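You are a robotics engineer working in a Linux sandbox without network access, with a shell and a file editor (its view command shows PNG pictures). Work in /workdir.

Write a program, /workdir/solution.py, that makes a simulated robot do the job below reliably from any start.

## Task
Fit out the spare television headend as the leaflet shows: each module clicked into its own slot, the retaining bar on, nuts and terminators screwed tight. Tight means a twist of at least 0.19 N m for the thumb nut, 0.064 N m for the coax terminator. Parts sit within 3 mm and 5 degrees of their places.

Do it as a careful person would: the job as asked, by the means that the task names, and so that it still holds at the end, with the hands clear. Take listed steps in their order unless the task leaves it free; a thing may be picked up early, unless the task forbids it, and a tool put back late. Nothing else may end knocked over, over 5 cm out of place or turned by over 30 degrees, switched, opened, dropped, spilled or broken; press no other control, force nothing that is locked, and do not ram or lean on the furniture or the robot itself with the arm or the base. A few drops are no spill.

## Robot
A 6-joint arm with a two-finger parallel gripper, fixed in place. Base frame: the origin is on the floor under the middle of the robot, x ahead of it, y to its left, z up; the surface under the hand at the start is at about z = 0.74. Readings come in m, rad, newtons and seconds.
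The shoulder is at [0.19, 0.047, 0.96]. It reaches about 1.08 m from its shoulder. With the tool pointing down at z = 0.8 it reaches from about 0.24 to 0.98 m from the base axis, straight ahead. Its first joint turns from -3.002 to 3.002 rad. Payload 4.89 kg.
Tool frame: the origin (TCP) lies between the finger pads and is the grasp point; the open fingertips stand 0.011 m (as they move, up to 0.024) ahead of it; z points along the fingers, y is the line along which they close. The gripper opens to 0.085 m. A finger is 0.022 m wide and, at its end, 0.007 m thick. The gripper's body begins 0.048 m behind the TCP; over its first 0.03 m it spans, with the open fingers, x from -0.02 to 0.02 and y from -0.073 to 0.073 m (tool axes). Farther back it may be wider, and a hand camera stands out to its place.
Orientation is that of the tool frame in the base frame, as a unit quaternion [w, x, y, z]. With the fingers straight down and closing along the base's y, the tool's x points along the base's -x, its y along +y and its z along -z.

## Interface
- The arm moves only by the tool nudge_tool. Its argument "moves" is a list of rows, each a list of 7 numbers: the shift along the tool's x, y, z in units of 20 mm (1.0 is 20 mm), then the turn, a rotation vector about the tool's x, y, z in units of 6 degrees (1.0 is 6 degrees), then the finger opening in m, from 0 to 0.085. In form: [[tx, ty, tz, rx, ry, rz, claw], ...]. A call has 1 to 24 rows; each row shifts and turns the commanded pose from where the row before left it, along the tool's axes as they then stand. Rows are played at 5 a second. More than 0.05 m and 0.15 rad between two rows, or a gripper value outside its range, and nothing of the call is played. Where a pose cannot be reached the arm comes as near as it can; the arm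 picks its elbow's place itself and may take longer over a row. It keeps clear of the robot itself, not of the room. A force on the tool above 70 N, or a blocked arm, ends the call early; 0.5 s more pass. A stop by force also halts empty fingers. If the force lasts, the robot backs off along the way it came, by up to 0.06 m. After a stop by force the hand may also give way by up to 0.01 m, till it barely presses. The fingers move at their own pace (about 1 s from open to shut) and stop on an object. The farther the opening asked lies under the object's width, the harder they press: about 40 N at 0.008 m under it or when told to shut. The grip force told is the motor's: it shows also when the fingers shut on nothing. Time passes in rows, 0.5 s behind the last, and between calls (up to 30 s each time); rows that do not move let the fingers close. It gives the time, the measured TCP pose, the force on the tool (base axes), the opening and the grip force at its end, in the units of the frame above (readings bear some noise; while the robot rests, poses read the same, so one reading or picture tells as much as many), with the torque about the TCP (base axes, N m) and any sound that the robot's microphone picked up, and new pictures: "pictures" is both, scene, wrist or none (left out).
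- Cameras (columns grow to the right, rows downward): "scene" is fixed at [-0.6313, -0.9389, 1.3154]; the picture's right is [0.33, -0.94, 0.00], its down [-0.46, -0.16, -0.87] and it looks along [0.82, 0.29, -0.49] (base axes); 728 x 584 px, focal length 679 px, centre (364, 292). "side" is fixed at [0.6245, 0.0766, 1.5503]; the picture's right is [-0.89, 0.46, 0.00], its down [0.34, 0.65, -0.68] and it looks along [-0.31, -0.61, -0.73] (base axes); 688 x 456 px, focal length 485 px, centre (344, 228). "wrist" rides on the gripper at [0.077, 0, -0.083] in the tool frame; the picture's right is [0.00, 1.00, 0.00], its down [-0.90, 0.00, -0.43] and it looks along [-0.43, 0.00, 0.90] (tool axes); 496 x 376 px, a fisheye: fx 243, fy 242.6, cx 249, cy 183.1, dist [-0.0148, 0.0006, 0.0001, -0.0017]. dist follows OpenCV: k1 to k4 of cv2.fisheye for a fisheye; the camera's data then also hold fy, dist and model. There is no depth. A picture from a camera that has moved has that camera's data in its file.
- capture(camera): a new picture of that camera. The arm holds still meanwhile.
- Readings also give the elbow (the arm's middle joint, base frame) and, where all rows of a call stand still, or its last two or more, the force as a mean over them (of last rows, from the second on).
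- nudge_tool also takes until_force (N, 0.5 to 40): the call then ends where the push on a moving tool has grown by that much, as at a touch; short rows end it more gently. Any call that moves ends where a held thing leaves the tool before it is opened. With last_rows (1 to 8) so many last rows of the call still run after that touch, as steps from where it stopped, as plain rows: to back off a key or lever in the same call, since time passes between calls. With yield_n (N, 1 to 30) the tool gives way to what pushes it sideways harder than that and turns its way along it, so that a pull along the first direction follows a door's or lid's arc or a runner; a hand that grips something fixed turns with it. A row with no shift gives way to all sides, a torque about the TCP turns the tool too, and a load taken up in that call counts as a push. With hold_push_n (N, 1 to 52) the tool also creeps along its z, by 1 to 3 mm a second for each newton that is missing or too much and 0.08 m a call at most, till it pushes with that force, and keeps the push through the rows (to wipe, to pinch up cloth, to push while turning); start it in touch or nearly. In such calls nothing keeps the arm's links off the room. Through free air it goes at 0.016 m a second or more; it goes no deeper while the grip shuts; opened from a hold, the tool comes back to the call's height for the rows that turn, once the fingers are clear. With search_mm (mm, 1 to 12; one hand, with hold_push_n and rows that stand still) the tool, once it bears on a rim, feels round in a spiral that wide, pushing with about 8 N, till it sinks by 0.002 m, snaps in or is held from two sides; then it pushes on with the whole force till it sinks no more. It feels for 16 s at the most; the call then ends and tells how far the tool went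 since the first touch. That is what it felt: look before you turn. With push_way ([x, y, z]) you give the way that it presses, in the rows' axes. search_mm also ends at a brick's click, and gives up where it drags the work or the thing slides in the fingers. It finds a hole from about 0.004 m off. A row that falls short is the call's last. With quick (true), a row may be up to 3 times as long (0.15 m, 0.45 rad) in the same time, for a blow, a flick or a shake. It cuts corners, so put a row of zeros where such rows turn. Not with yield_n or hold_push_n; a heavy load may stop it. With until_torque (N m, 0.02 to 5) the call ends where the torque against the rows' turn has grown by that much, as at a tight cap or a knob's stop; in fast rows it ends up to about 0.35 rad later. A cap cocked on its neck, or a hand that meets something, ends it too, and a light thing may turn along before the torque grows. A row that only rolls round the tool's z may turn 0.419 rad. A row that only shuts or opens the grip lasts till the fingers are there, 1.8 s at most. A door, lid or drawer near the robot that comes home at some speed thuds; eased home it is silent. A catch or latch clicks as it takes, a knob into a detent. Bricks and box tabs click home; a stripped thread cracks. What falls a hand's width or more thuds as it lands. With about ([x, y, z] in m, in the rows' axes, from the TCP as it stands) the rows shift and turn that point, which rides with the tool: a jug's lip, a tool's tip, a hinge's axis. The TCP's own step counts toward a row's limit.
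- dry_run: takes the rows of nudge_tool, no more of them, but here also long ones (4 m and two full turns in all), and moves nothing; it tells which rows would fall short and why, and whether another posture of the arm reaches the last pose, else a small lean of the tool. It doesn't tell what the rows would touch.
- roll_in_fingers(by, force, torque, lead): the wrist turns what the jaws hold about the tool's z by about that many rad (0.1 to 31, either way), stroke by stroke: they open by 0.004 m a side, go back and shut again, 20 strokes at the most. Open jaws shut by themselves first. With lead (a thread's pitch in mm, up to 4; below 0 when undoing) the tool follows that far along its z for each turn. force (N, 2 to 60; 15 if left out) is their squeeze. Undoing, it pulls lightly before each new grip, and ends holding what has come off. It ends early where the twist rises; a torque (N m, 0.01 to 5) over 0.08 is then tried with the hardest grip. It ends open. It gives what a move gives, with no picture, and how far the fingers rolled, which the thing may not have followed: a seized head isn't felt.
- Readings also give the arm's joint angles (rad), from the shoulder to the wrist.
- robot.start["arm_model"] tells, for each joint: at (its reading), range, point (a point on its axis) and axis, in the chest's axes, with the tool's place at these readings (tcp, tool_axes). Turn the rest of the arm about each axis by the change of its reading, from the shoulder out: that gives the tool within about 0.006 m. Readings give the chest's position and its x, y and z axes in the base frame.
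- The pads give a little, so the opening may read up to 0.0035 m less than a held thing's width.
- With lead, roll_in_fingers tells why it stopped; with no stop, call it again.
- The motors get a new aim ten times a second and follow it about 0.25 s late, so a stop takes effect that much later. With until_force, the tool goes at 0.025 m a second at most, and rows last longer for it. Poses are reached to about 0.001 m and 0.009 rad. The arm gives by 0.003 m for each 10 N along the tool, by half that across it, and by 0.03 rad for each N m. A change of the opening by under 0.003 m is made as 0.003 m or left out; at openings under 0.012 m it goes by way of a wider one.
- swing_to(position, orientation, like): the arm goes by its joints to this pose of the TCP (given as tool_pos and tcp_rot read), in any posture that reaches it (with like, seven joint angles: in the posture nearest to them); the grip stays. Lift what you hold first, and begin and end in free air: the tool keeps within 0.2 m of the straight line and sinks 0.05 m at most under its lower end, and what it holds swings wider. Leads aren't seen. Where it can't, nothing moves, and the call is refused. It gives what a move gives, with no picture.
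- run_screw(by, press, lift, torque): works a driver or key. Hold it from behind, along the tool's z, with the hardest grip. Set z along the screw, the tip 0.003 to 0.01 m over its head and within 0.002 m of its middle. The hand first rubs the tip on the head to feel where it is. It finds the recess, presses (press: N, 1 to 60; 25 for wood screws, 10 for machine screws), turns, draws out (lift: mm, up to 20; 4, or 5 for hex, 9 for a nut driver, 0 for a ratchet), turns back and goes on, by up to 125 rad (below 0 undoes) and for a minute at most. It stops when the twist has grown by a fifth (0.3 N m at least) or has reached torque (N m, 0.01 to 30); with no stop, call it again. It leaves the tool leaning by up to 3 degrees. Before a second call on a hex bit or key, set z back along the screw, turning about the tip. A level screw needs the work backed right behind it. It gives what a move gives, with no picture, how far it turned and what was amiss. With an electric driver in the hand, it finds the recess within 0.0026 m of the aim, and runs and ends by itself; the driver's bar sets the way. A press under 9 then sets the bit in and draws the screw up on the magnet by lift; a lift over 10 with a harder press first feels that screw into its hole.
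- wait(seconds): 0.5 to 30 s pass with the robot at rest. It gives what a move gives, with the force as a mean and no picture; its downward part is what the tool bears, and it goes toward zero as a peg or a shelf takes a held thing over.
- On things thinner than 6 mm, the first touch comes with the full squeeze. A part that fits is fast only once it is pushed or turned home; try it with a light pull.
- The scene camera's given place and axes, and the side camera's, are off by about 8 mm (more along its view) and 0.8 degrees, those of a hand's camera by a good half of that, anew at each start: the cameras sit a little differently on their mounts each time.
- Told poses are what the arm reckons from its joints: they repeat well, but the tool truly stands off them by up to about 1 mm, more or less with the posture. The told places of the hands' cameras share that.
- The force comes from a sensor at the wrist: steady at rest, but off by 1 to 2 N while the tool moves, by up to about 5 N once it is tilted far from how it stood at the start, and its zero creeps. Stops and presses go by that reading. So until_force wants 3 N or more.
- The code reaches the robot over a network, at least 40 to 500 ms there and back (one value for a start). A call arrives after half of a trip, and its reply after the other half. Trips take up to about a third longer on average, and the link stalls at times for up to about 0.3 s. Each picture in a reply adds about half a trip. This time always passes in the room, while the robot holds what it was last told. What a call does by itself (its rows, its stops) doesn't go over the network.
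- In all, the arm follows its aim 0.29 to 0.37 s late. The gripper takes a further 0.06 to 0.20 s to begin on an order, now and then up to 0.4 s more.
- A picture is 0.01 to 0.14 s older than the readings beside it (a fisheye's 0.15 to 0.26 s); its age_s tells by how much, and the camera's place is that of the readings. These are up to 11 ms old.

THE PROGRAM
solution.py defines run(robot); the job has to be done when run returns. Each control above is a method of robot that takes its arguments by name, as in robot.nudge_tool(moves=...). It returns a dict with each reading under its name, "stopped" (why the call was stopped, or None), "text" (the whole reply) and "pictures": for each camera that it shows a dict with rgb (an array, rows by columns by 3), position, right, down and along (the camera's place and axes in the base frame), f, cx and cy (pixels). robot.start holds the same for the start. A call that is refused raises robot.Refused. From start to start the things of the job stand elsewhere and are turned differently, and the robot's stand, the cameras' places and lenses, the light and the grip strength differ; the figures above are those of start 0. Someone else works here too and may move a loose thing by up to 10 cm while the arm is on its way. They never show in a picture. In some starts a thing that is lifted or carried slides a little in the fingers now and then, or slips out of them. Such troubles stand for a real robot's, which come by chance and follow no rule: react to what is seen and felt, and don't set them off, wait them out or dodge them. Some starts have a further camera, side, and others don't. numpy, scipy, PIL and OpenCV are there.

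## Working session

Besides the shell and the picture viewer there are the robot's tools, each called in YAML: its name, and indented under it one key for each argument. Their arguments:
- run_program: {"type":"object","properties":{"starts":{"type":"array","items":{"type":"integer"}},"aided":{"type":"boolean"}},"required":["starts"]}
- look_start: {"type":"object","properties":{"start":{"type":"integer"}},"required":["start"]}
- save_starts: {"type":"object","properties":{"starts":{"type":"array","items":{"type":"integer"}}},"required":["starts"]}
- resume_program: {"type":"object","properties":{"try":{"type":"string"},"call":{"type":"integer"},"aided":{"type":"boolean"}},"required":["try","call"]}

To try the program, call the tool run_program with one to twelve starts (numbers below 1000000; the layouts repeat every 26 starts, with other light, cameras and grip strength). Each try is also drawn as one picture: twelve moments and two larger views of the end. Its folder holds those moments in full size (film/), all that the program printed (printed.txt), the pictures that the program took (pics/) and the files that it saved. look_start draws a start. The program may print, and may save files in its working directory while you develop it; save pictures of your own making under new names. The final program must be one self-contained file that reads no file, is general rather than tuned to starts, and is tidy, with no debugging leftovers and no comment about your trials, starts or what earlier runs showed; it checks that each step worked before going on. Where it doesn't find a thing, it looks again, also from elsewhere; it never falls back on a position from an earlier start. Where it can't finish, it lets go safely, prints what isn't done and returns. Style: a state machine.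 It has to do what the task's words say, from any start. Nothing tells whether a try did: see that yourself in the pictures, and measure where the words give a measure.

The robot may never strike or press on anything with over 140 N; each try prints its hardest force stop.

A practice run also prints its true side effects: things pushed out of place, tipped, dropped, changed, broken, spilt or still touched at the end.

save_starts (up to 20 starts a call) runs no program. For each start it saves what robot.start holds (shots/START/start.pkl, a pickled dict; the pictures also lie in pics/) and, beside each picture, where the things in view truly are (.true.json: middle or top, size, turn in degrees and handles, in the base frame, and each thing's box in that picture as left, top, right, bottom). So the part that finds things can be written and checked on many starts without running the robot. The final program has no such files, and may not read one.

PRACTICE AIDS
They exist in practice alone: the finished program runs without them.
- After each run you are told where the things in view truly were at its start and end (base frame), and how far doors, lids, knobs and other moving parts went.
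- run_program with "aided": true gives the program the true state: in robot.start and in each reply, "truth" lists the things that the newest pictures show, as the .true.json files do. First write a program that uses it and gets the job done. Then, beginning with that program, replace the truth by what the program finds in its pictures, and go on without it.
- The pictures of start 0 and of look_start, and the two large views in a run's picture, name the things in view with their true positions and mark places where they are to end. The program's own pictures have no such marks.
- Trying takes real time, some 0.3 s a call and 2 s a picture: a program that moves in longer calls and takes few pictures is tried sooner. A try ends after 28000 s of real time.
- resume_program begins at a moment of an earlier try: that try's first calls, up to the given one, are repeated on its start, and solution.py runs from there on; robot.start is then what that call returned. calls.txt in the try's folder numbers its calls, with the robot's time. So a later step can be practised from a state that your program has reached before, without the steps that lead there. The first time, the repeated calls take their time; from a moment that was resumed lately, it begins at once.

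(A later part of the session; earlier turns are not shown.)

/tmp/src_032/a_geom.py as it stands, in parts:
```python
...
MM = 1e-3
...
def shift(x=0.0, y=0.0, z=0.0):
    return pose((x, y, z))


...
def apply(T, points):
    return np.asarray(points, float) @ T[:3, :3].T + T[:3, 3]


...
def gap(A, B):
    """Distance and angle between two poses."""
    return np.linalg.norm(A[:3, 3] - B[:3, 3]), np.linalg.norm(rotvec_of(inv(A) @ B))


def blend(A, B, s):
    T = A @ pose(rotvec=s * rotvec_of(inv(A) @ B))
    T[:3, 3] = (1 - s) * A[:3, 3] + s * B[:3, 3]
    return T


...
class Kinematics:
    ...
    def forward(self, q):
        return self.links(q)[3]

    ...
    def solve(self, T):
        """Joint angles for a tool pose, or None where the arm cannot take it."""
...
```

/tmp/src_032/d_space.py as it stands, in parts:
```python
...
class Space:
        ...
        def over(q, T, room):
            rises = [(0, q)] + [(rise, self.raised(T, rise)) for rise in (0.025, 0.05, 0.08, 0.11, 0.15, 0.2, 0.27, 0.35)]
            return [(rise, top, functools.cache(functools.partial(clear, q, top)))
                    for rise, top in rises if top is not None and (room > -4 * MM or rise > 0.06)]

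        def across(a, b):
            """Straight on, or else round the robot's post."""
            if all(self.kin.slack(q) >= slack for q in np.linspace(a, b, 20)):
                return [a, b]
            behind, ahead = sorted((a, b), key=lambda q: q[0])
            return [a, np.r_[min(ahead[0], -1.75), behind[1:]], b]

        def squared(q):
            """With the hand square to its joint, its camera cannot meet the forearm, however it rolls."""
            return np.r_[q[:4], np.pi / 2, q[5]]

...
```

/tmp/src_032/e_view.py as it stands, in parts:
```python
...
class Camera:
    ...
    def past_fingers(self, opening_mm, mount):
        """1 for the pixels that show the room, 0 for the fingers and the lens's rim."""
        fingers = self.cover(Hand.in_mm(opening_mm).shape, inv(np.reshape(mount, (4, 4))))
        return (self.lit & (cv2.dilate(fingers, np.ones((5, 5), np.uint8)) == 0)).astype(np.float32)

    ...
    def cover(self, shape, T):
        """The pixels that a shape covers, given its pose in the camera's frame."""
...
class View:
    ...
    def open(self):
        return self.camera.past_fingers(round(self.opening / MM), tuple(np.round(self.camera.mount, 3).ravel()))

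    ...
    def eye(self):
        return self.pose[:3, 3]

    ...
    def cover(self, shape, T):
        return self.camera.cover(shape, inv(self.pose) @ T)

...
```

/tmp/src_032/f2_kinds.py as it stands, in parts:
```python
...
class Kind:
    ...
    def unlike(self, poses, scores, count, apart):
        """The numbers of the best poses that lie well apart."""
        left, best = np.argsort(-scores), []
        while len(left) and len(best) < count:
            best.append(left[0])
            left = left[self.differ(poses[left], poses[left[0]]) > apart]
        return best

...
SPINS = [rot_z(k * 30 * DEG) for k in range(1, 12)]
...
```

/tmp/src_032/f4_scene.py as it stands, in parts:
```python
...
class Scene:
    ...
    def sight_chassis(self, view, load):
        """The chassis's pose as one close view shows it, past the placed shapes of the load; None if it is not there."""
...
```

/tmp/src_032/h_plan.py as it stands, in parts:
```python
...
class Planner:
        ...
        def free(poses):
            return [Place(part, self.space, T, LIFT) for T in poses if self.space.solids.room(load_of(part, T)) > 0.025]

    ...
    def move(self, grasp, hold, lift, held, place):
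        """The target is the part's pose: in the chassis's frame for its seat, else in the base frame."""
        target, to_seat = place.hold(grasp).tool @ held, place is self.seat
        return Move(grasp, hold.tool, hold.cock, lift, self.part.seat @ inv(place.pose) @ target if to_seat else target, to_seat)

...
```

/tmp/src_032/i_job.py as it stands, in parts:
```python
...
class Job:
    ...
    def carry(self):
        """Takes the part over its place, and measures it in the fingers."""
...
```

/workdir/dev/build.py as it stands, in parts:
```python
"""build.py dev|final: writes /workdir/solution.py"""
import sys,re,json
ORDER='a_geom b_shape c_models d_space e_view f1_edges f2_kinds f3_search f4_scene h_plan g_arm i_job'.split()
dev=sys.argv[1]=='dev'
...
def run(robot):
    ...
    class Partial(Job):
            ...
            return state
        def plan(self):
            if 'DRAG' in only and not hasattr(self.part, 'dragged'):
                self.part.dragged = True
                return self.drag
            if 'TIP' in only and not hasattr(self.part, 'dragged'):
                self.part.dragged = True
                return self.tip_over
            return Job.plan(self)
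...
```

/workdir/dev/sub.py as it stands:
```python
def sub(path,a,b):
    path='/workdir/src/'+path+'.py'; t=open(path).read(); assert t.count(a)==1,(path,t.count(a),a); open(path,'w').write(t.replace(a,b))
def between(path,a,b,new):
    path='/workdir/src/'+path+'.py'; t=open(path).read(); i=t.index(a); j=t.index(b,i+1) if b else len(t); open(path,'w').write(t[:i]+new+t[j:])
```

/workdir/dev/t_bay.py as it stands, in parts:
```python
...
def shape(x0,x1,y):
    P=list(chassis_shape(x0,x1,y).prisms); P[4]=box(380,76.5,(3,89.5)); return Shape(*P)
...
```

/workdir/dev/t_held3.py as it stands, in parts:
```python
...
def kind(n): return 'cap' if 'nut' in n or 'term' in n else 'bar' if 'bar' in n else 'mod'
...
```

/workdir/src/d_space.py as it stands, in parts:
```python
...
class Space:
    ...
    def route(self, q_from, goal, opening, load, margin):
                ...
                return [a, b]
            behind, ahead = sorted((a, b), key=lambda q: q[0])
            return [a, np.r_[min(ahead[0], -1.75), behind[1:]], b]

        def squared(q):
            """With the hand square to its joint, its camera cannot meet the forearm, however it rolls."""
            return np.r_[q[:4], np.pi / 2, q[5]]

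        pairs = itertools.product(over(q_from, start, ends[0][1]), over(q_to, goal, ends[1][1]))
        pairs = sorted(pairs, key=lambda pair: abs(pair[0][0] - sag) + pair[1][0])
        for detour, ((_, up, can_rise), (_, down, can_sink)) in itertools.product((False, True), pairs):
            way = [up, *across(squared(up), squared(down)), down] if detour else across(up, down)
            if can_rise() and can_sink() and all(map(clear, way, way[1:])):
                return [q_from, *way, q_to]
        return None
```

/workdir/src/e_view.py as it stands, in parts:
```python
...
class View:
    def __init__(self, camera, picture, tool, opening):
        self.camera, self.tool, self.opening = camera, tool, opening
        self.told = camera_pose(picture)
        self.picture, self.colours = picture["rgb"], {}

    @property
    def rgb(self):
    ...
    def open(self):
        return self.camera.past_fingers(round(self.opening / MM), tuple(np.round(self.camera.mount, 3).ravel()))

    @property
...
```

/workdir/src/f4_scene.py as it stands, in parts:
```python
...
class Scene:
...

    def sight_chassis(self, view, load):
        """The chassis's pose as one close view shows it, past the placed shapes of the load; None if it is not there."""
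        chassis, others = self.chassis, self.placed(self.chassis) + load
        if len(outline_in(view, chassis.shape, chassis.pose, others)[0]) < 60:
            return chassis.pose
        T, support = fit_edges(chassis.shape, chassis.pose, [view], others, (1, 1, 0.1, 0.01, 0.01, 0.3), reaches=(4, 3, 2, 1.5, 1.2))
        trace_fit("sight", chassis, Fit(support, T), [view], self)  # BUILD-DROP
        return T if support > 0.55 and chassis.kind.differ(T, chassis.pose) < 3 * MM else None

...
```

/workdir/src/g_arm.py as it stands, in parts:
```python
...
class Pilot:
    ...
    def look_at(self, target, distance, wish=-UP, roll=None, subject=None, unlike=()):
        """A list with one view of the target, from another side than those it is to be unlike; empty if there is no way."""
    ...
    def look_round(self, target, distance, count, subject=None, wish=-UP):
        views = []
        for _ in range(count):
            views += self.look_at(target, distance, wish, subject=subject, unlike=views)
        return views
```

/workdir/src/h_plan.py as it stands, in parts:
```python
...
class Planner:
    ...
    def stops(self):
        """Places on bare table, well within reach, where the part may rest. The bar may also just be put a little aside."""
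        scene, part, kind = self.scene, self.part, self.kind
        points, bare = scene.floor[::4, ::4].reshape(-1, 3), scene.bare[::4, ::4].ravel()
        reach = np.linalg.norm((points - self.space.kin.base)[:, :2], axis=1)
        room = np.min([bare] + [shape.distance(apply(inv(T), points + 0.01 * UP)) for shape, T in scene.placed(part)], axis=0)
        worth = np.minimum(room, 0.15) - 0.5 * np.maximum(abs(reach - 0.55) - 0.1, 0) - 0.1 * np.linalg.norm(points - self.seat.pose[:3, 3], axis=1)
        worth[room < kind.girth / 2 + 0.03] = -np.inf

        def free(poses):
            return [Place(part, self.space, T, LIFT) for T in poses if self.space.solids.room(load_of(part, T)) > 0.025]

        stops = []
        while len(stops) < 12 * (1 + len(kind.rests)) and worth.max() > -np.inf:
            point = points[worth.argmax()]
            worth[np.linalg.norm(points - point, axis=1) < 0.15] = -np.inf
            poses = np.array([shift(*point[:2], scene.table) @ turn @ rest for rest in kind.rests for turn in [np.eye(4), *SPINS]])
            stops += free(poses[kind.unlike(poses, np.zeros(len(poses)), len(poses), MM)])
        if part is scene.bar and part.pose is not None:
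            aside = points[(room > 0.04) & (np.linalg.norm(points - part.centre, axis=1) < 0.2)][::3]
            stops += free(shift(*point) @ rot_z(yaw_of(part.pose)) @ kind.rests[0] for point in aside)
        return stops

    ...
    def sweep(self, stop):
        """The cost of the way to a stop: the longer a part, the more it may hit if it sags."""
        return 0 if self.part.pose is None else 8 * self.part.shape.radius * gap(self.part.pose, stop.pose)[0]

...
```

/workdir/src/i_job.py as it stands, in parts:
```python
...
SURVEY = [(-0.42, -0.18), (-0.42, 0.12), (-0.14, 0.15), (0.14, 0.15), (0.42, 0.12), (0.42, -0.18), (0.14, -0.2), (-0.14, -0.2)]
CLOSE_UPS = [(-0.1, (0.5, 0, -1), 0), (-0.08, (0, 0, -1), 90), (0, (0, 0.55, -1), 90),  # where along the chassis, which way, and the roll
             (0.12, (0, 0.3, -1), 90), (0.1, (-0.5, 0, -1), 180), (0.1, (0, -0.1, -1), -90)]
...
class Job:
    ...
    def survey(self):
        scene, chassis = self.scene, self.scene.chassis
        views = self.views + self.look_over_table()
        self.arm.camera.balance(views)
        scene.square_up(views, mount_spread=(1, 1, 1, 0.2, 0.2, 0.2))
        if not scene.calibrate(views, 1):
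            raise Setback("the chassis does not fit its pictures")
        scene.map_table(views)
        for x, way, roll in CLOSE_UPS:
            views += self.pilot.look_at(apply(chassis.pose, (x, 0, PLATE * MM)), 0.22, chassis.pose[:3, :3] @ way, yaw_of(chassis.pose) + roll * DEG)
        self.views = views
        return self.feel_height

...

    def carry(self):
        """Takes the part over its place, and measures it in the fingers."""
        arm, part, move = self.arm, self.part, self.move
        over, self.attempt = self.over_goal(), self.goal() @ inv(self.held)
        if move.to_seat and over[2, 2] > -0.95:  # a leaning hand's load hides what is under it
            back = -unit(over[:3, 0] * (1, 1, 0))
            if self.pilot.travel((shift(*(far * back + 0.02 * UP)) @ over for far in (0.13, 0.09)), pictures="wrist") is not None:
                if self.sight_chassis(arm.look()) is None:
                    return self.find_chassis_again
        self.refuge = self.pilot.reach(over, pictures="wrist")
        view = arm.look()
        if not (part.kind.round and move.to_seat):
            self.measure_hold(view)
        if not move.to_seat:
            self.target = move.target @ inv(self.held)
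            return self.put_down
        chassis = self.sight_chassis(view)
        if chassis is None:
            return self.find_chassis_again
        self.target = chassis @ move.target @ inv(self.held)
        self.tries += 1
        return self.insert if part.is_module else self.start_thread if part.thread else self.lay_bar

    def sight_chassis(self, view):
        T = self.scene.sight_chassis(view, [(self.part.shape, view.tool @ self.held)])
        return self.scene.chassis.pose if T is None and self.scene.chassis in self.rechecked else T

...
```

```bash
cd /workdir/dev && python - <<'EOF'
from sub import *
# stops where a cap lies
sub('h_plan','''"""Places on bare table, well within reach, where the part may rest. The bar may also just be put a little aside."""''',
 '''"""Places on bare table, well within reach, where the part may rest; for a cap or the bar also right by where it lies."""''')
sub('h_plan','''        stops = []
        while len(stops)''','''        def rests_at(point):
            poses = np.array([shift(*point[:2], scene.table) @ turn @ rest for rest in kind.rests for turn in [np.eye(4), *SPINS]])
            return free(poses[kind.unlike(poses, np.zeros(len(poses)), len(poses), MM)])

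        stops = []
        while len(stops)''')
sub('h_plan','''            poses = np.array([shift(*point[:2], scene.table) @ turn @ rest for rest in kind.rests for turn in [np.eye(4), *SPINS]])
            stops += free(poses[kind.unlike(poses, np.zeros(len(poses)), len(poses), MM)])
''','''            stops += rests_at(point)
        if kind.round and part.pose is not None and bare[np.linalg.norm(points - part.centre, axis=1).argmin()] > 0.04:
            stops += rests_at(part.centre)
''')
sub('h_plan','''        """The cost of the way to a stop: the longer a part, the more it may hit if it sags."""
        return 0 if self.part.pose is None else 8 * self.part.shape.radius * gap(self.part.pose, stop.pose)[0]''',
'''        """The cost of the way to a stop: a long part may hit something if it sags, and a round one roll away if it falls."""
        weight = 1.5 if self.kind.round else 8 * self.part.shape.radius
        return 0 if self.part.pose is None else weight * gap(self.part.pose, stop.pose)[0]''')
# a low way for small loads
sub('d_space','''        pairs = itertools.product(over(q_from''','''        def ways(up, down, detour):
            """The joints' own way sags where the hand turns; a small load is kept low by a point halfway."""
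            yield [up, *across(squared(up), squared(down)), down] if detour else across(up, down)
            halfway = self.kin.solve(blend(self.kin.forward(up), self.kin.forward(down), 0.5))
            if 0 < sag < 0.04 and halfway is not None and not detour:
                yield [up, halfway, down]

        pairs = itertools.product(over(q_from''')
sub('d_space','''            way = [up, *across(squared(up), squared(down)), down] if detour else across(up, down)
            if can_rise() and can_sink() and all(map(clear, way, way[1:])):
                return [q_from, *way, q_to]
''','''            for way in ways(up, down, detour) if can_rise() and can_sink() else ():
                if all(map(clear, way, way[1:])):
                    return [q_from, *way, q_to]
''')
# the chassis check
sub('e_view','''        self.picture, self.colours = picture["rgb"], {}
''','''        self.picture, self.colours = picture["rgb"], {}
        self.unloaded = 1  # 0 for the pixels that a held part hides, once that is marked
''')
sub('e_view','''        return self.camera.past_fingers(round(self.opening / MM), tuple(np.round(self.camera.mount, 3).ravel()))
''','''        return self.unloaded * self.camera.past_fingers(round(self.opening / MM), tuple(np.round(self.camera.mount, 3).ravel()))

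    def mark_load(self, shape, held):
        self.unloaded = cv2.dilate(self.cover(shape, self.tool @ held), np.ones((25, 25), np.uint8)) == 0
''')
sub('f4_scene','''    def sight_chassis(self, view, load):
        """The chassis's pose as one close view shows it, past the placed shapes of the load; None if it is not there."""''',
'''    def sight_chassis(self, view, load, least):
        """The chassis's pose as one close view shows it, past the load's placed shapes; None if too few of its edges are there."""''')
sub('f4_scene','return T if support > 0.55 and chassis.kind','return T if support > least and chassis.kind')
sub('i_job','''        T = self.scene.sight_chassis(view, [(self.part.shape, view.tool @ self.held)])
''','''        """Many of its edges lie in shadow, so few will do, unless the part has missed its place before."""
        T = self.scene.sight_chassis(view, [(self.part.shape, view.tool @ self.held)], 0.55 if self.tries > 1 else 0.3)
''')
sub('i_job','''        scene, chassis = self.scene, self.scene.chassis
        self.refuge = None
        views = self.pilot.look_round(chassis.centre, 0.33, 3)
''','''        """Looks at spots beside the chassis, since the load hides the middle of each picture."""
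        scene, chassis = self.scene, self.scene.chassis
        self.refuge = None
        views = [view for xy in BESIDE for view in self.pilot.look_at(apply(chassis.pose, (*xy, 0)), 0.38)]
        for view in views:
            view.mark_load(self.part.shape, self.held)
''')
sub('i_job','''CLOSE_UPS = [''','''BESIDE = [(-0.12, -0.16), (0.12, -0.16), (0.12, 0.14), (-0.12, 0.14)]
CLOSE_UPS = [''')
t=open('build.py').read()
if 'REFIND' not in t:
    t=t.replace("""        def plan(self):
""","""        def carry(self):
            if 'REFIND' in only and self.move.to_seat and not hasattr(self.part, 'refound') and self.part.name.split()[0] in ('power', 'fan', 'retaining', 'front'):
                self.part.refound = True
                return self.find_chassis_again
            return Job.carry(self)
        def plan(self):
""")
    open('build.py','w').write(t)
EOF
(OMP_NUM_THREADS=1 timeout 200 python t_cap.py 0 6 > d0.txt 2>&1 &  OMP_NUM_THREADS=1 timeout 200 python t_cap.py 3 6 > d1.txt 2>&1; wait); cat d0.txt d1.txt
```

```text
69
023_start102 front termin tilt90 g3 [ 0 17 45 60  0  3]
023_start103 rear termina tilt90 g29 [  0  17 113 143 304  30]
023_start104 front termin tilt90 g3 [ 0 16 43 60  2  2]
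023_start108 rear termina tilt90 g14 [ 0  6 44 58 10 31]
023_start112 front termin tilt90 g18 [ 0 21 41 59  0  2]
023_start113 front termin tilt90 g18 [ 0 17 48 60  0  2]
025_start117 rear termina tilt90 g8 [  0  16  65  84 416  29]
025_start120 front termin tilt90 g15 [ 0 13 42 58 10 28]
025_start124 front termin tilt90 g14 [ 0  8 45 59 10 37]
027_start126 front termin tilt90 g3 [ 0 18 46 60  0  3]
69
023_start103 front termin tilt90 g18 [ 0 20 49 60  0  2]
023_start103 rear termina tilt90 g14 [  0  29 133 151 296  30]
023_start105 front termin tilt90 g3 [ 0 16 43 60  1  3]
023_start110 rear termina tilt90 g14 [ 0  6 44 57 10 34]
023_start112 rear termina tilt90 g7 [  0  10  43  59 115  31]
025_start117 front termin tilt90 g18 [ 0 15 44 60  0  3]
025_start119 front termin tilt90 g3 [ 0 15 54 85  2  3]
025_start120 front termin tilt90 g3 [ 0 15 43 60  0  2]
025_start124 front termin tilt90 g3 [ 0 15 42 60  4  2]
027_start133 rear termina tilt90 g18 [  0  40  50 115   0   2]
027_start145 rear termina tilt90 g14 [ 0 12 44 59 10 44]
to seat 0 11 rows, mean z, max z, far, cpu [17.6 53.6 75.1 39.8 14.2] [ 39.9 133.  151.4 295.7  43.7]
```

```bash
cd /workdir && echo '{"164":["","REFIND"],"165":["","REFIND"]}' > dev/cfg.json && python dev/build.py dev && python dev/lint.py | tail -5; rm -f dev/c?.txt dev/d?.txt; df -h /workdir | tail -1
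```

```text
2433 lines
unused attr dragged 2426
unused attr dragged 2429
undefined top k
longest line 305 over 140: 19
['f=None; p=None; views=0; calls=0; on=True; truth=None; t0=time.time()', 'def note(*a):', "if LOG.on=='print': print(*a); return", "if LOG.f is None: LOG.f=open('notes.txt','w')", 'print(*a,file=LOG.f,flush=True)', "if LOG.p is None: LOG.p=open('log.pkl','wb')", "KNOWN={'stopped','text','time','tool_pos','tcp_rot','contact_force','moment','op", 'def trace_call(arm,n,opt):', 'note(f"   c{LOG.calls} t{l[\'time\']} n{n} p{J((arm.tool[:3,3]*1e3).round(1))} d{J', 'def trace_state(job,state):', 'note(f"> {state.__name__} {job.part.name if job.part else \'\'} t{job.arm.reply[\'t', 'def trace_trouble(e):', "import traceback; print('BUG',traceback.format_exc()[-700:]); note('!! BUG',trac", 'def trace_view(arm,view,pic):', "view.id=LOG.views; LOG.views+=1; LOG.truth=arm.reply.get('truth') or LOG.truth", "dump(kind='view',id=view.id,pic={k:(cv2.imencode('.png',v)[1] if k=='rgb' else v", "note(f'   view {view.id}')", 'def trace_fit(how,thing,fit,views,scene,expected=None):', "n=TRUE.get(thing.name.split()[-1],thing.name); ts=[np.array(t['centre'])-c for t", "note(f'  {how} {thing.name} {fit.merit:.2f}{msg} cpu{time.process_time():.0f}')", 'def open(self):', 'trace_fit("find", thing, best, views, self)  # BUILD-DROP', 'trace_fit("at seat", part, fit, views, self)  # BUILD-DROP', 'trace_fit("follow", thing, fit, views, self)  # BUILD-DROP', 'note("  ways", [[round(float(fit.merit), 2) for fit in fits] for fits in ways]) ', 'trace_fit("pocket", card, fit, views, self)  # BUILD-DROP', 'trace_fit("calibrate", chassis, Fit(support, T), views, self)  # BUILD-DROP', 'trace_fit("sight", chassis, Fit(support, T), [view], self)  # BUILD-DROP', 'trace_fit("polish" if level is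 None else "level", part, Fit(1, part.pose), views', 'trace_fit("confirm", part, fit, [view], self)  # BUILD-DROP', 'note(f"  holes {dark.max():.2f} {np.average(slides, weights=dark + 1e-9) * 1e3:.', 'note(f"  hole {here} {there}")  # BUILD-DROP', 'trace_fit("held", part, fit, [view], self, expected=view.tool @ expected)  # BUI', 'trace_fit("footprint", self.easel, best, views, self)  # BUILD-DROP', 'note(f"  plan cost {cost:.2f} stops {stops} grasp {self.kind.grasps.index(grasp)', 'note(f"  from hand cost {cost:.2f} stops {stops} swing {swing}")  # BUILD-DROP', 'self.force = np.array(reply.get("mean force", reply["contact_force"]))  # BUILD-', 'trace_call(self, len(rows), extra)  # BUILD-DROP', 'trace_call(self, 0, dict(roll=1))  # BUILD-DROP', 'trace_view(self, view, picture)  # BUILD-DROP', 'trace_state(self, state)  # BUILD-DROP', 'trace_trouble(trouble)  # BUILD-DROP', 'note(f"  guides at {probe}")  # BUILD-DROP', 'note(f"  press {height * 1e3:.1f} {arm.heard}")  # BUILD-DROP', 'note(f"  on thread {self.height() * 1e3:.1f} of {length * 1e3:.1f}")  # BUILD-DR', 'note(f"  caught {self.to_go * 1e3:.1f} {self.height() * 1e3:.1f}")  # BUILD-DROP', 'note(f"  screw {self.to_go * 1e3:.1f} hand {(arm.tool - self.target)[2, 3] * 1e3', 'print("Not done: " + ", ".join(left) if left else "The headend is fitted out.")', 'print(f"{part.name}: {trouble}")', 'note(f"!! {part.name}: {trouble}")  # BUILD-DROP']
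/dev/vda        252G  9.4G   72G  12% /
```

run_program:
  starts: [164,165,166,167,168,170,171,172,173,174,175,176]
  aided: true

```text
start 164: the program ran to its end; ended at 1905 s after 460 calls; force stops 0; side effects: none; picture: runs/035_start164/film.png
truly, at the start (base frame, m): retaining bar middle [0.407, 0.308, 0.747], turned -102.0 degrees; power module middle [0.82, 0.346, 0.763], turned 112.0 degrees; fan module middle [0.572, -0.107, 0.758], turned -61.0 degrees; channel card middle [0.648, 0.643, 0.799], turned -83.0 degrees; channel card middle [0.544, 0.584, 0.799], turned -83.0 degrees; channel card middle [0.642, 0.689, 0.799], turned -83.0 degrees; channel card middle [0.527, 0.721, 0.799], turned -83.0 degrees; channel card middle [0.653, 0.597, 0.799], turned -83.0 degrees; channel card middle [0.533, 0.675, 0.799], turned -83.0 degrees; blank filler middle [0.442, 0.532, 0.752], turned 44.0 degrees; thumb nut middle [0.583, 0.083, 0.748], turned -103.0 degrees; thumb nut middle [0.868, 0.217, 0.748], turned -13.0 degrees; coax terminator middle [0.921, -0.012, 0.747], turned -23.0 degrees; coax terminator middle [0.686, -0.053, 0.747], turned -151.0 degrees; module stand middle [0.74, 0.052, 0.758], turned -90.0 degrees; headend chassis middle [0.67, 0.35, 0.799], turned -90.0 degrees
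truly, at the end (base frame, m): retaining bar middle [0.625, 0.375, 0.843], turned -90.0 degrees; power module middle [0.668, 0.486, 0.806], turned -90.0 degrees; fan module middle [0.668, 0.261, 0.806], turned -90.0 degrees; channel card middle [0.668, 0.449, 0.805], turned -90.0 degrees; channel card middle [0.668, 0.423, 0.805], turned -90.0 degrees; channel card middle [0.668, 0.397, 0.805], turned -90.0 degrees; channel card middle [0.668, 0.371, 0.805], turned -90.0 degrees; channel card middle [0.668, 0.345, 0.805], turned -90.0 degrees; channel card middle [0.668, 0.319, 0.805], turned -90.0 degrees; blank filler middle [0.668, 0.293, 0.809], turned -90.0 degrees; thumb nut middle [0.626, 0.226, 0.858], turned -45.0 degrees; thumb nut middle [0.626, 0.525, 0.858], turned 55.0 degrees; coax terminator middle [0.696, 0.184, 0.845], turned -132.0 degrees; coax terminator middle [0.654, 0.184, 0.845], turned -62.0 degrees; headend chassis middle [0.67, 0.35, 0.799], turned -90.0 degrees; module stand middle [0.74, 0.052, 0.758], turned -90.0 degrees
The headend is fitted out.

start 165: the program ran to its end; ended at 1979 s after 475 calls; force stops 0; side effects: none; picture: runs/035_start165/film.png
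truly, at the start (base frame, m): retaining bar middle [0.355, 0.388, 0.747], turned 114.0 degrees; power module middle [0.738, 0.121, 0.763], turned -30.0 degrees; fan module middle [0.483, -0.16, 0.758], turned -175.0 degrees; channel card middle [0.733, 0.562, 0.799], turned -91.0 degrees; channel card middle [0.623, 0.517, 0.799], turned -91.0 degrees; channel card middle [0.734, 0.608, 0.799], turned -91.0 degrees; channel card middle [0.624, 0.655, 0.799], turned -91.0 degrees; channel card middle [0.733, 0.516, 0.799], turned -91.0 degrees; channel card middle [0.624, 0.609, 0.799], turned -91.0 degrees; blank filler middle [0.359, 0.462, 0.761], turned 18.0 degrees; thumb nut middle [0.583, -0.188, 0.748], turned 111.0 degrees; thumb nut middle [0.455, 0.135, 0.748], turned 164.0 degrees; coax terminator middle [0.754, -0.013, 0.747], turned -63.0 degrees; coax terminator middle [0.277, -0.065, 0.747], turned -107.0 degrees; module stand middle [0.64, -0.047, 0.758], turned -90.0 degrees; headend chassis middle [0.57, 0.25, 0.799], turned -90.0 degrees
truly, at the end (base frame, m): retaining bar middle [0.526, 0.275, 0.843], turned 90.0 degrees; power module middle [0.568, 0.386, 0.806], turned -90.0 degrees; fan module middle [0.568, 0.161, 0.806], turned -90.0 degrees; channel card middle [0.568, 0.349, 0.805], turned -90.0 degrees; channel card middle [0.568, 0.323, 0.805], turned -90.0 degrees; channel card middle [0.568, 0.297, 0.805], turned -90.0 degrees; channel card middle [0.568, 0.271, 0.805], turned -90.0 degrees; channel card middle [0.568, 0.245, 0.805], turned -90.0 degrees; channel card middle [0.568, 0.219, 0.805], turned -90.0 degrees; blank filler middle [0.568, 0.193, 0.809], turned -90.0 degrees; thumb nut middle [0.526, 0.126, 0.858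], turned 20.0 degrees; thumb nut middle [0.526, 0.425, 0.858], turned -94.0 degrees; coax terminator middle [0.554, 0.084, 0.845], turned -132.0 degrees; coax terminator middle [0.596, 0.084, 0.845], turned 156.0 degrees; headend chassis middle [0.57, 0.25, 0.799], turned -90.0 degrees; module stand middle [0.64, -0.047, 0.758], turned -90.0 degrees
front terminator: it slipped out of the fingers
The headend is fitted out.

start 166: the program ran to its end; ended at 2017 s after 480 calls; force stops 0; side effects: none; picture: runs/035_start166/film.png
truly, at the start (base frame, m): retaining bar middle [0.506, -0.088, 0.747], turned -79.0 degrees; power module middle [0.729, -0.566, 0.763], turned -62.0 degrees; fan module middle [0.783, -0.235, 0.758], turned 29.0 degrees; channel card middle [0.714, 0.232, 0.799], turned -102.0 degrees; channel card middle [0.597, 0.21, 0.799], turned -102.0 degrees; channel card middle [0.724, 0.277, 0.799], turned -102.0 degrees; channel card middle [0.626, 0.345, 0.799], turned -102.0 degrees; channel card middle [0.705, 0.187, 0.799], turned -102.0 degrees; channel card middle [0.617, 0.3, 0.799], turned -102.0 degrees; blank filler middle [0.768, 0.057, 0.752], turned 62.0 degrees; thumb nut middle [0.425, -0.196, 0.748], turned 127.0 degrees; thumb nut middle [0.724, -0.057, 0.748], turned 57.0 degrees; coax terminator middle [0.781, -0.343, 0.747], turned -108.0 degrees; coax terminator middle [0.373, -0.306, 0.747], turned 113.0 degrees; card stand middle [0.667, 0.266, 0.758], turned -102.0 degrees; headend chassis middle [0.62, -0.1, 0.799], turned -90.0 degrees
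truly, at the end (base frame, m): retaining bar middle [0.576, -0.075, 0.843], turned -90.0 degrees; power module middle [0.618, 0.036, 0.806], turned -90.0 degrees; fan module middle [0.618, -0.189, 0.806], turned -90.0 degrees; channel card middle [0.618, -0.001, 0.805], turned -90.0 degrees; channel card middle [0.618, -0.027, 0.805], turned -90.0 degrees; channel card middle [0.618, -0.053, 0.805], turned -90.0 degrees; channel card middle [0.618, -0.079, 0.805], turned -90.0 degrees; channel card middle [0.618, -0.105, 0.805], turned -90.0 degrees; channel card middle [0.618, -0.131, 0.805], turned -90.0 degrees; blank filler middle [0.618, -0.157, 0.809], turned -90.0 degrees; thumb nut middle [0.576, 0.075, 0.858], turned 61.0 degrees; thumb nut middle [0.576, -0.224, 0.858], turned 106.0 degrees; coax terminator middle [0.646, -0.266, 0.845], turned 131.0 degrees; coax terminator middle [0.604, -0.266, 0.845], turned 105.0 degrees; headend chassis middle [0.62, -0.1, 0.799], turned -90.0 degrees; module stand middle [0.69, -0.398, 0.758], turned -90.0 degrees
The headend is fitted out.

start 167: the program ran to its end; ended at 1925 s after 454 calls; force stops 0; side effects: none; picture: runs/035_start167/film.png
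truly, at the start (base frame, m): retaining bar middle [0.61, 0.409, 0.747], turned -43.0 degrees; power module middle [0.984, 0.134, 0.763], turned -84.0 degrees; fan module middle [0.773, 0.181, 0.758], turned -74.0 degrees; channel card middle [0.464, 0.654, 0.799], turned -43.0 degrees; channel card middle [0.423, 0.542, 0.799], turned -43.0 degrees; channel card middle [0.43, 0.685, 0.799], turned -43.0 degrees; channel card middle [0.322, 0.636, 0.799], turned -43.0 degrees; channel card middle [0.498, 0.622, 0.799], turned -43.0 degrees; channel card middle [0.356, 0.604, 0.799], turned -43.0 degrees; blank filler middle [0.273, 0.712, 0.752], turned 105.0 degrees; thumb nut middle [0.63, 0.246, 0.748], turned 85.0 degrees; thumb nut middle [0.681, 0.272, 0.748], turned 157.0 degrees; coax terminator middle [1.076, 0.21, 0.747], turned 32.0 degrees; coax terminator middle [0.726, 0.064, 0.747], turned -113.0 degrees
truly, at the end (base frame, m): retaining bar middle [0.636, 0.46, 0.843], turned -45.0 degrees; power module middle [0.588, 0.569, 0.806], turned -45.0 degrees; fan module middle [0.747, 0.41, 0.806], turned -45.0 degrees; channel card middle [0.615, 0.543, 0.805], turned -45.0 degrees; channel card middle [0.633, 0.524, 0.805], turned -45.0 degrees; channel card middle [0.651, 0.506, 0.805], turned -45.0 degrees; channel card middle [0.67, 0.488, 0.805], turned -45.0 degrees; channel card middle [0.688, 0.469, 0.805], turned -45.0 degrees; channel card middle [0.706, 0.451, 0.805], turned -45.0 degrees; blank filler middle [0.725, 0.432, 0.809], turned -45.0 degrees; thumb nut middle [0.742, 0.355, 0.858], turned 1.0 degrees; thumb nut middle [0.531, 0.566, 0.858], turned 178.0 degrees; coax terminator middle [1.117, 0.299, 0.747], turned 131.0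 degrees; coax terminator middle [0.726, 0.064, 0.747], turned -113.0 degrees; module stand middle [0.946, 0.313, 0.758], turned -45.0 degrees; pen pot middle [1.315, 0.425, 0.789], turned -45.0 degrees
front terminator: it is not where it was
front terminator: it is not where it was
front terminator: the hand could not get at it
front terminator: the hand could not get at it
front terminator: the hand could not get at it
front terminator: the hand could not get at it
front terminator: the hand could not get at it
front terminator: the hand could not get at it
front terminator: the hand could not get at it
front terminator: the hand could not get at it
front terminator: the hand could not get at it
front terminator: the hand could not get at it
front terminator: the hand could not get at it
front terminator: the hand could not get at it
front terminator: the hand could not get at it
front terminator: the hand could not get at it
front terminator: the hand could not get at it
front terminator: the hand could not get at it
Not done: front terminator, rear terminator

start 168: the program ran to its end; ended at 2026 s after 514 calls; force stops 0; side effects: none; picture: runs/035_start168/film.png
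truly, at the start (base frame, m): retaining bar middle [0.512, -0.361, 0.747], turned 90.0 degrees; power module middle [0.821, -0.607, 0.763], turned 167.0 degrees; fan module middle [0.827, -0.375, 0.758], turned 35.0 degrees; channel card middle [0.732, 0.005, 0.799], turned -90.0 degrees; channel card middle [0.622, -0.041, 0.799], turned -90.0 degrees; channel card middle [0.731, 0.051, 0.799], turned -90.0 degrees; channel card middle [0.621, 0.097, 0.799], turned -90.0 degrees; channel card middle [0.732, -0.041, 0.799], turned -90.0 degrees; channel card middle [0.621, 0.051, 0.799], turned -90.0 degrees; blank filler middle [0.763, -0.115, 0.752], turned -19.0 degrees; thumb nut middle [0.552, -0.589, 0.748], turned 117.0 degrees; thumb nut middle [0.483, -0.596, 0.748], turned 101.0 degrees; coax terminator middle [0.706, -0.423, 0.747], turned 48.0 degrees; coax terminator middle [0.423, -0.717, 0.747], turned -94.0 degrees; headend chassis middle [0.62, -0.3, 0.799], turned -90.0 degrees; card stand middle [0.678, 0.028, 0.758], turned -90.0 degrees
truly, at the end (base frame, m): retaining bar middle [0.576, -0.275, 0.843], turned -90.0 degrees; power module middle [0.618, -0.164, 0.806], turned -90.0 degrees; fan module middle [0.618, -0.389, 0.806], turned -90.0 degrees; channel card middle [0.618, -0.201, 0.805], turned -90.0 degrees; channel card middle [0.618, -0.227, 0.805], turned -90.0 degrees; channel card middle [0.618, -0.253, 0.805], turned -90.0 degrees; channel card middle [0.618, -0.279, 0.805], turned -90.0 degrees; channel card middle [0.618, -0.305, 0.805], turned -90.0 degrees; channel card middle [0.618, -0.331, 0.805], turned -90.0 degrees; blank filler middle [0.618, -0.357, 0.809], turned -90.0 degrees; thumb nut middle [0.576, -0.424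, 0.858], turned 106.0 degrees; thumb nut middle [0.576, -0.125, 0.858], turned 71.0 degrees; coax terminator middle [0.646, -0.466, 0.845], turned -77.0 degrees; coax terminator middle [0.604, -0.466, 0.845], turned 111.0 degrees; headend chassis middle [0.62, -0.3, 0.799], turned -90.0 degrees; module stand middle [0.69, -0.598, 0.758], turned -90.0 degrees
power module: it is not where it was
front terminator: its thread did not catch
The headend is fitted out.

start 170: the program ran to its end; ended at 1991 s after 478 calls; force stops 0; side effects: none; picture: runs/035_start170/film.png
truly, at the start (base frame, m): retaining bar middle [0.595, -0.057, 0.747], turned -97.0 degrees; power module middle [0.866, -0.563, 0.763], turned 121.0 degrees; fan module middle [0.722, -0.481, 0.758], turned -129.0 degrees; channel card middle [0.885, 0.213, 0.799], turned -86.0 degrees; channel card middle [0.778, 0.16, 0.799], turned -86.0 degrees; channel card middle [0.882, 0.259, 0.799], turned -86.0 degrees; channel card middle [0.769, 0.297, 0.799], turned -86.0 degrees; channel card middle [0.888, 0.167, 0.799], turned -86.0 degrees; channel card middle [0.772, 0.251, 0.799], turned -86.0 degrees; blank filler middle [0.628, 0.213, 0.752], turned -107.0 degrees; thumb nut middle [0.547, -0.385, 0.748], turned -84.0 degrees; thumb nut middle [0.624, -0.295, 0.748], turned -142.0 degrees; coax terminator middle [0.9, -0.252, 0.747], turned -125.0 degrees; coax terminator middle [0.544, -0.537, 0.747], turned -14.0 degrees
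truly, at the end (base frame, m): retaining bar middle [0.727, -0.074, 0.843], turned -90.0 degrees; power module middle [0.768, 0.036, 0.806], turned -90.0 degrees; fan module middle [0.768, -0.189, 0.806], turned -90.0 degrees; channel card middle [0.768, -0.001, 0.805], turned -90.0 degrees; channel card middle [0.768, -0.027, 0.805], turned -90.0 degrees; channel card middle [0.768, -0.053, 0.805], turned -90.0 degrees; channel card middle [0.768, -0.079, 0.805], turned -90.0 degrees; channel card middle [0.768, -0.105, 0.805], turned -90.0 degrees; channel card middle [0.768, -0.131, 0.805], turned -90.0 degrees; blank filler middle [0.768, -0.157, 0.809], turned -90.0 degrees; thumb nut middle [0.726, -0.224, 0.858], turned -107.0 degrees; thumb nut middle [0.726, 0.075, 0.858], turned 172.0 degrees; coax terminator middle [0.754, -0.266, 0.845], turned 176.0 degrees; coax terminator middle [0.796, -0.266, 0.845], turned -106.0 degrees; headend chassis middle [0.77, -0.1, 0.799], turned -90.0 degrees; module stand middle [0.84, -0.398, 0.758], turned -90.0 degrees
blank filler: it is not where it was
left thumb nut: it did not come tight
rear terminator: it slipped out of the fingers
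The headend is fitted out.

start 171: the program ran to its end; ended at 1939 s after 469 calls; force stops 0; side effects: none; picture: runs/035_start171/film.png
truly, at the start (base frame, m): retaining bar middle [0.373, 0.306, 0.747], turned 121.0 degrees; power module middle [0.606, 0.058, 0.763], turned -7.0 degrees; fan module middle [0.892, 0.316, 0.758], turned 116.0 degrees; channel card middle [0.398, 0.695, 0.799], turned -29.0 degrees; channel card middle [0.385, 0.576, 0.799], turned -29.0 degrees; channel card middle [0.358, 0.717, 0.799], turned -29.0 degrees; channel card middle [0.264, 0.644, 0.799], turned -29.0 degrees; channel card middle [0.438, 0.672, 0.799], turned -29.0 degrees; channel card middle [0.304, 0.621, 0.799], turned -29.0 degrees; blank filler middle [0.375, 0.363, 0.76], turned 31.0 degrees; thumb nut middle [0.951, -0.028, 0.748], turned -125.0 degrees; thumb nut middle [0.83, 0.073, 0.748], turned 96.0 degrees; coax terminator middle [0.726, 0.191, 0.747], turned 143.0 degrees; coax terminator middle [0.756, 0.059, 0.747], turned 99.0 degrees; card stand middle [0.352, 0.66, 0.758], turned -29.0 degrees
truly, at the end (base frame, m): retaining bar middle [0.531, 0.355, 0.843], turned 135.0 degrees; power module middle [0.482, 0.462, 0.806], turned -45.0 degrees; fan module middle [0.641, 0.303, 0.806], turned -45.0 degrees; channel card middle [0.509, 0.437, 0.805], turned -45.0 degrees; channel card middle [0.527, 0.418, 0.805], turned -45.0 degrees; channel card middle [0.546, 0.4, 0.805], turned -45.0 degrees; channel card middle [0.564, 0.381, 0.805], turned -45.0 degrees; channel card middle [0.582, 0.363, 0.805], turned -45.0 degrees; channel card middle [0.601, 0.345, 0.805], turned -45.0 degrees; blank filler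 middle [0.619, 0.326, 0.809], turned -45.0 degrees; thumb nut middle [0.637, 0.249, 0.858], turned -172.0 degrees; thumb nut middle [0.425, 0.46, 0.858], turned 46.0 degrees; coax terminator middle [0.716, 0.269, 0.845], turned 50.0 degrees; coax terminator middle [0.686, 0.239, 0.845], turned -61.0 degrees; headend chassis middle [0.58, 0.368, 0.799], turned -45.0 degrees; module stand middle [0.84, 0.207, 0.758], turned -45.0 degrees
The headend is fitted out.

start 172: the program ran to its end; ended at 1976 s after 476 calls; force stops 0; side effects: none; picture: runs/035_start172/film.png
truly, at the start (base frame, m): retaining bar middle [0.535, -0.61, 0.747], turned -132.0 degrees; power module middle [0.016, -0.665, 0.763], turned 94.0 degrees; fan module middle [-0.043, -0.926, 0.758], turned 11.0 degrees; channel card middle [0.625, -0.315, 0.799], turned -112.0 degrees; channel card middle [0.506, -0.316, 0.799], turned -112.0 degrees; channel card middle [0.642, -0.272, 0.799], turned -112.0 degrees; channel card middle [0.558, -0.188, 0.799], turned -112.0 degrees; channel card middle [0.607, -0.358, 0.799], turned -112.0 degrees; channel card middle [0.541, -0.231, 0.799], turned -112.0 degrees; blank filler middle [0.279, -0.411, 0.752], turned 145.0 degrees; thumb nut middle [0.124, -0.531, 0.748], turned 90.0 degrees; thumb nut middle [0.256, -0.979, 0.748], turned -70.0 degrees; coax terminator middle [0.194, -0.629, 0.747], turned 81.0 degrees; coax terminator middle [0.312, -0.956, 0.747], turned -127.0 degrees; card stand middle [0.585, -0.274, 0.758], turned -112.0 degrees
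truly, at the end (base frame, m): retaining bar middle [0.355, -0.53, 0.843], turned -135.0 degrees; power module middle [0.463, -0.482, 0.806], turned -135.0 degrees; fan module middle [0.304, -0.641, 0.806], turned -135.0 degrees; channel card middle [0.437, -0.509, 0.805], turned -135.0 degrees; channel card middle [0.418, -0.527, 0.805], turned -135.0 degrees; channel card middle [0.4, -0.545, 0.805], turned -135.0 degrees; channel card middle [0.382, -0.564, 0.805], turned -135.0 degrees; channel card middle [0.363, -0.582, 0.805], turned -135.0 degrees; channel card middle [0.345, -0.601, 0.805], turned -135.0 degrees; blank filler middle [0.326, -0.619, 0.809], turned -135.0 degrees; thumb nut middle [0.249, -0.636, 0.858], turned 47.0 degrees; thumb nut middle [0.46, -0.425, 0.858], turned -134.0 degrees; coax terminator middle [0.269, -0.716, 0.845], turned -137.0 degrees; coax terminator middle [0.239, -0.686, 0.845], turned 42.0 degrees; headend chassis middle [0.368, -0.58, 0.799], turned -135.0 degrees; module stand middle [0.207, -0.84, 0.758], turned -135.0 degrees
The headend is fitted out.

start 173: the program ran to its end; ended at 2089 s after 512 calls; force stops 0; side effects: none; picture: runs/035_start173/film.png
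truly, at the start (base frame, m): retaining bar middle [0.424, -0.45, 0.747], turned 39.0 degrees; power module middle [0.208, -0.624, 0.763], turned -107.0 degrees; fan module middle [0.063, -0.808, 0.758], turned 152.0 degrees; channel card middle [0.75, -0.458, 0.799], turned -135.0 degrees; channel card middle [0.639, -0.413, 0.799], turned -135.0 degrees; channel card middle [0.782, -0.425, 0.799], turned -135.0 degrees; channel card middle [0.737, -0.315, 0.799], turned -135.0 degrees; channel card middle [0.717, -0.491, 0.799], turned -135.0 degrees; channel card middle [0.704, -0.348, 0.799], turned -135.0 degrees; blank filler middle [0.627, -0.615, 0.752], turned -156.0 degrees; thumb nut middle [0.202, -0.919, 0.748], turned 74.0 degrees; thumb nut middle [0.13, -0.739, 0.748], turned 43.0 degrees; coax terminator middle [0.34, -0.961, 0.747], turned 26.0 degrees; coax terminator middle [0.454, -0.928, 0.747], turned 173.0 degrees
truly, at the end (base frame, m): retaining bar middle [0.425, -0.53, 0.843], turned 45.0 degrees; power module middle [0.533, -0.482, 0.806], turned -135.0 degrees; fan module middle [0.374, -0.641, 0.806], turned -135.0 degrees; channel card middle [0.507, -0.509, 0.805], turned -135.0 degrees; channel card middle [0.489, -0.527, 0.805], turned -135.0 degrees; channel card middle [0.471, -0.545, 0.805], turned -135.0 degrees; channel card middle [0.452, -0.564, 0.805], turned -135.0 degrees; channel card middle [0.434, -0.582, 0.805], turned -135.0 degrees; channel card middle [0.416, -0.601, 0.805], turned -135.0 degrees; blank filler middle [0.397, -0.619, 0.809], turned -135.0 degrees; thumb nut middle [0.32, -0.636, 0.858], turned 41.0 degrees; thumb nut middle [0.531, -0.425, 0.858], turned -21.0 degrees; coax terminator middle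 [0.34, -0.716, 0.845], turned 71.0 degrees; coax terminator middle [0.31, -0.686, 0.845], turned 26.0 degrees; headend chassis middle [0.439, -0.58, 0.799], turned -135.0 degrees; module stand middle [0.278, -0.84, 0.758], turned -135.0 degrees
retaining bar: the fingers did not close on it
retaining bar: it is not where it was
The headend is fitted out.

start 174: the program ran to its end; ended at 2078 s after 519 calls; force stops 0; side effects: none; picture: runs/035_start174/film.png
truly, at the start (base frame, m): retaining bar middle [0.351, -0.51, 0.747], turned 59.0 degrees; power module middle [0.486, -0.828, 0.763], turned 155.0 degrees; fan module middle [0.172, -1.02, 0.758], turned 100.0 degrees; channel card middle [0.741, -0.449, 0.799], turned -125.0 degrees; channel card middle [0.624, -0.424, 0.799], turned -125.0 degrees; channel card middle [0.767, -0.411, 0.799], turned -125.0 degrees; channel card middle [0.703, -0.31, 0.799], turned -125.0 degrees; channel card middle [0.715, -0.486, 0.799], turned -125.0 degrees; channel card middle [0.677, -0.348, 0.799], turned -125.0 degrees; blank filler middle [0.407, -0.461, 0.763], turned -26.0 degrees; thumb nut middle [0.149, -0.864, 0.748], turned 1.0 degrees; thumb nut middle [0.203, -0.54, 0.748], turned -23.0 degrees; coax terminator middle [-0.012, -0.882, 0.747], turned -12.0 degrees; coax terminator middle [0.162, -0.803, 0.747], turned 121.0 degrees
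truly, at the end (base frame, m): retaining bar middle [0.425, -0.601, 0.843], turned 45.0 degrees; power module middle [0.533, -0.553, 0.806], turned -135.0 degrees; fan module middle [0.374, -0.712, 0.806], turned -135.0 degrees; channel card middle [0.508, -0.579, 0.805], turned -135.0 degrees; channel card middle [0.489, -0.598, 0.805], turned -135.0 degrees; channel card middle [0.471, -0.616, 0.805], turned -135.0 degrees; channel card middle [0.452, -0.635, 0.805], turned -135.0 degrees; channel card middle [0.434, -0.653, 0.805], turned -135.0 degrees; channel card middle [0.416, -0.671, 0.805], turned -135.0 degrees; blank filler middle [0.397, -0.69, 0.809], turned -135.0 degrees; thumb nut middle [0.32, -0.707, 0.858], turned -92.0 degrees; thumb nut middle [0.531, -0.496, 0.858], turned -117.0 degrees; coax terminator middle [0.34, -0.786, 0.845], turned 107.0 degrees; coax terminator middle [0.31, -0.757, 0.845], turned -165.0 degrees; headend chassis middle [0.439, -0.651, 0.799], turned -135.0 degrees; module stand middle [0.278, -0.91, 0.758], turned -135.0 degrees
power module: it has swung in the fingers
blank filler: it slipped out of the fingers
fan module: it slipped out of the fingers
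right thumb nut: the fingers did not close on it
right thumb nut: it is not where it was
The headend is fitted out.

start 175: the program ran to its end; ended at 2009 s after 482 calls; force stops 0; side effects: none; picture: runs/035_start175/film.png
truly, at the start (base frame, m): retaining bar middle [0.36, -0.533, 0.747], turned -135.0 degrees; power module middle [0.214, -0.966, 0.763], turned -54.0 degrees; fan module middle [0.15, -0.581, 0.758], turned -132.0 degrees; channel card middle [0.681, -0.372, 0.799], turned -125.0 degrees; channel card middle [0.565, -0.346, 0.799], turned -125.0 degrees; channel card middle [0.708, -0.334, 0.799], turned -125.0 degrees; channel card middle [0.645, -0.233, 0.799], turned -125.0 degrees; channel card middle [0.654, -0.409, 0.799], turned -125.0 degrees; channel card middle [0.618, -0.271, 0.799], turned -125.0 degrees; blank filler middle [0.761, -0.441, 0.752], turned -127.0 degrees; thumb nut middle [0.418, -0.823, 0.748], turned -102.0 degrees; thumb nut middle [0.304, -0.512, 0.748], turned -113.0 degrees; coax terminator middle [0.124, -0.706, 0.747], turned 93.0 degrees; coax terminator middle [0.043, -0.926, 0.747], turned 51.0 degrees; card stand middle [0.651, -0.322, 0.758], turned -125.0 degrees; headend chassis middle [0.438, -0.58, 0.799], turned -135.0 degrees
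truly, at the end (base frame, m): retaining bar middle [0.426, -0.53, 0.843], turned 45.0 degrees; power module middle [0.533, -0.482, 0.806], turned -135.0 degrees; fan module middle [0.374, -0.641, 0.806], turned -135.0 degrees; channel card middle [0.507, -0.509, 0.805], turned -135.0 degrees; channel card middle [0.489, -0.527, 0.805], turned -135.0 degrees; channel card middle [0.47, -0.545, 0.805], turned -135.0 degrees; channel card middle [0.452, -0.564, 0.805], turned -135.0 degrees; channel card middle [0.434, -0.582, 0.805], turned -135.0 degrees; channel card middle [0.415, -0.6, 0.805], turned -135.0 degrees; blank filler middle [0.397, -0.619, 0.809], turned -136.0 degrees; thumb nut middle [0.531, -0.425, 0.858], turned -159.0 degrees; thumb nut middle [0.319, -0.636, 0.858], turned 132.0 degrees; coax terminator middle [0.339, -0.715, 0.845], turned -173.0 degrees; coax terminator middle [0.31, -0.686, 0.845], turned -100.0 degrees; headend chassis middle [0.438, -0.58, 0.799], turned -135.0 degrees; module stand middle [0.278, -0.84, 0.758], turned -135.0 degrees
retaining bar: the hand could not get at it
retaining bar: it is not where it was
front terminator: it slipped out of the fingers
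front terminator: it slipped out of the fingers
front terminator: it slipped out of the fingers
The headend is fitted out.

start 176: the program ran to its end; ended at 2355 s after 566 calls; force stops 0; side effects: none; picture: runs/035_start176/film.png
truly, at the start (base frame, m): retaining bar middle [0.584, -0.217, 0.747], turned -90.0 degrees; power module middle [0.809, -0.181, 0.763], turned 152.0 degrees; fan module middle [0.854, -0.329, 0.758], turned -109.0 degrees; channel card middle [0.804, 0.195, 0.799], turned -65.0 degrees; channel card middle [0.724, 0.107, 0.799], turned -65.0 degrees; channel card middle [0.784, 0.237, 0.799], turned -65.0 degrees; channel card middle [0.665, 0.231, 0.799], turned -65.0 degrees; channel card middle [0.823, 0.154, 0.799], turned -65.0 degrees; channel card middle [0.685, 0.19, 0.799], turned -65.0 degrees; blank filler middle [0.593, 0.292, 0.752], turned -15.0 degrees; thumb nut middle [0.914, -0.425, 0.748], turned 168.0 degrees; thumb nut middle [0.497, -0.262, 0.748], turned -108.0 degrees; coax terminator middle [0.468, -0.523, 0.747], turned 96.0 degrees; coax terminator middle [0.441, -0.144, 0.747], turned -170.0 degrees; headend chassis middle [0.67, -0.15, 0.799], turned -90.0 degrees; module stand middle [0.74, -0.447, 0.758], turned -90.0 degrees
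truly, at the end (base frame, m): retaining bar middle [0.625, -0.125, 0.843], turned -90.0 degrees; power module middle [0.668, -0.014, 0.806], turned -90.0 degrees; fan module middle [0.668, -0.239, 0.806], turned -90.0 degrees; channel card middle [0.668, -0.051, 0.805], turned -90.0 degrees; channel card middle [0.668, -0.077, 0.805], turned -90.0 degrees; channel card middle [0.668, -0.103, 0.805], turned -90.0 degrees; channel card middle [0.668, -0.129, 0.805], turned -90.0 degrees; channel card middle [0.668, -0.155, 0.805], turned -90.0 degrees; channel card middle [0.668, -0.181, 0.805], turned -90.0 degrees; blank filler middle [0.668, -0.207, 0.809], turned -90.0 degrees; thumb nut middle [0.625, 0.025, 0.858], turned 137.0 degrees; thumb nut middle [0.626, -0.274, 0.858], turned 15.0 degrees; coax terminator middle [0.696, -0.316, 0.845], turned -30.0 degrees; coax terminator middle [0.654, -0.316, 0.845], turned 133.0 degrees; headend chassis middle [0.67, -0.15, 0.799], turned -90.0 degrees; module stand middle [0.74, -0.447, 0.758], turned -90.0 degrees
orange card: it slipped out of the fingers
white card: it slipped out of the fingers
retaining bar: it slipped out of the fingers
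rear terminator: the fingers did not close on it
The headend is fitted out.
```

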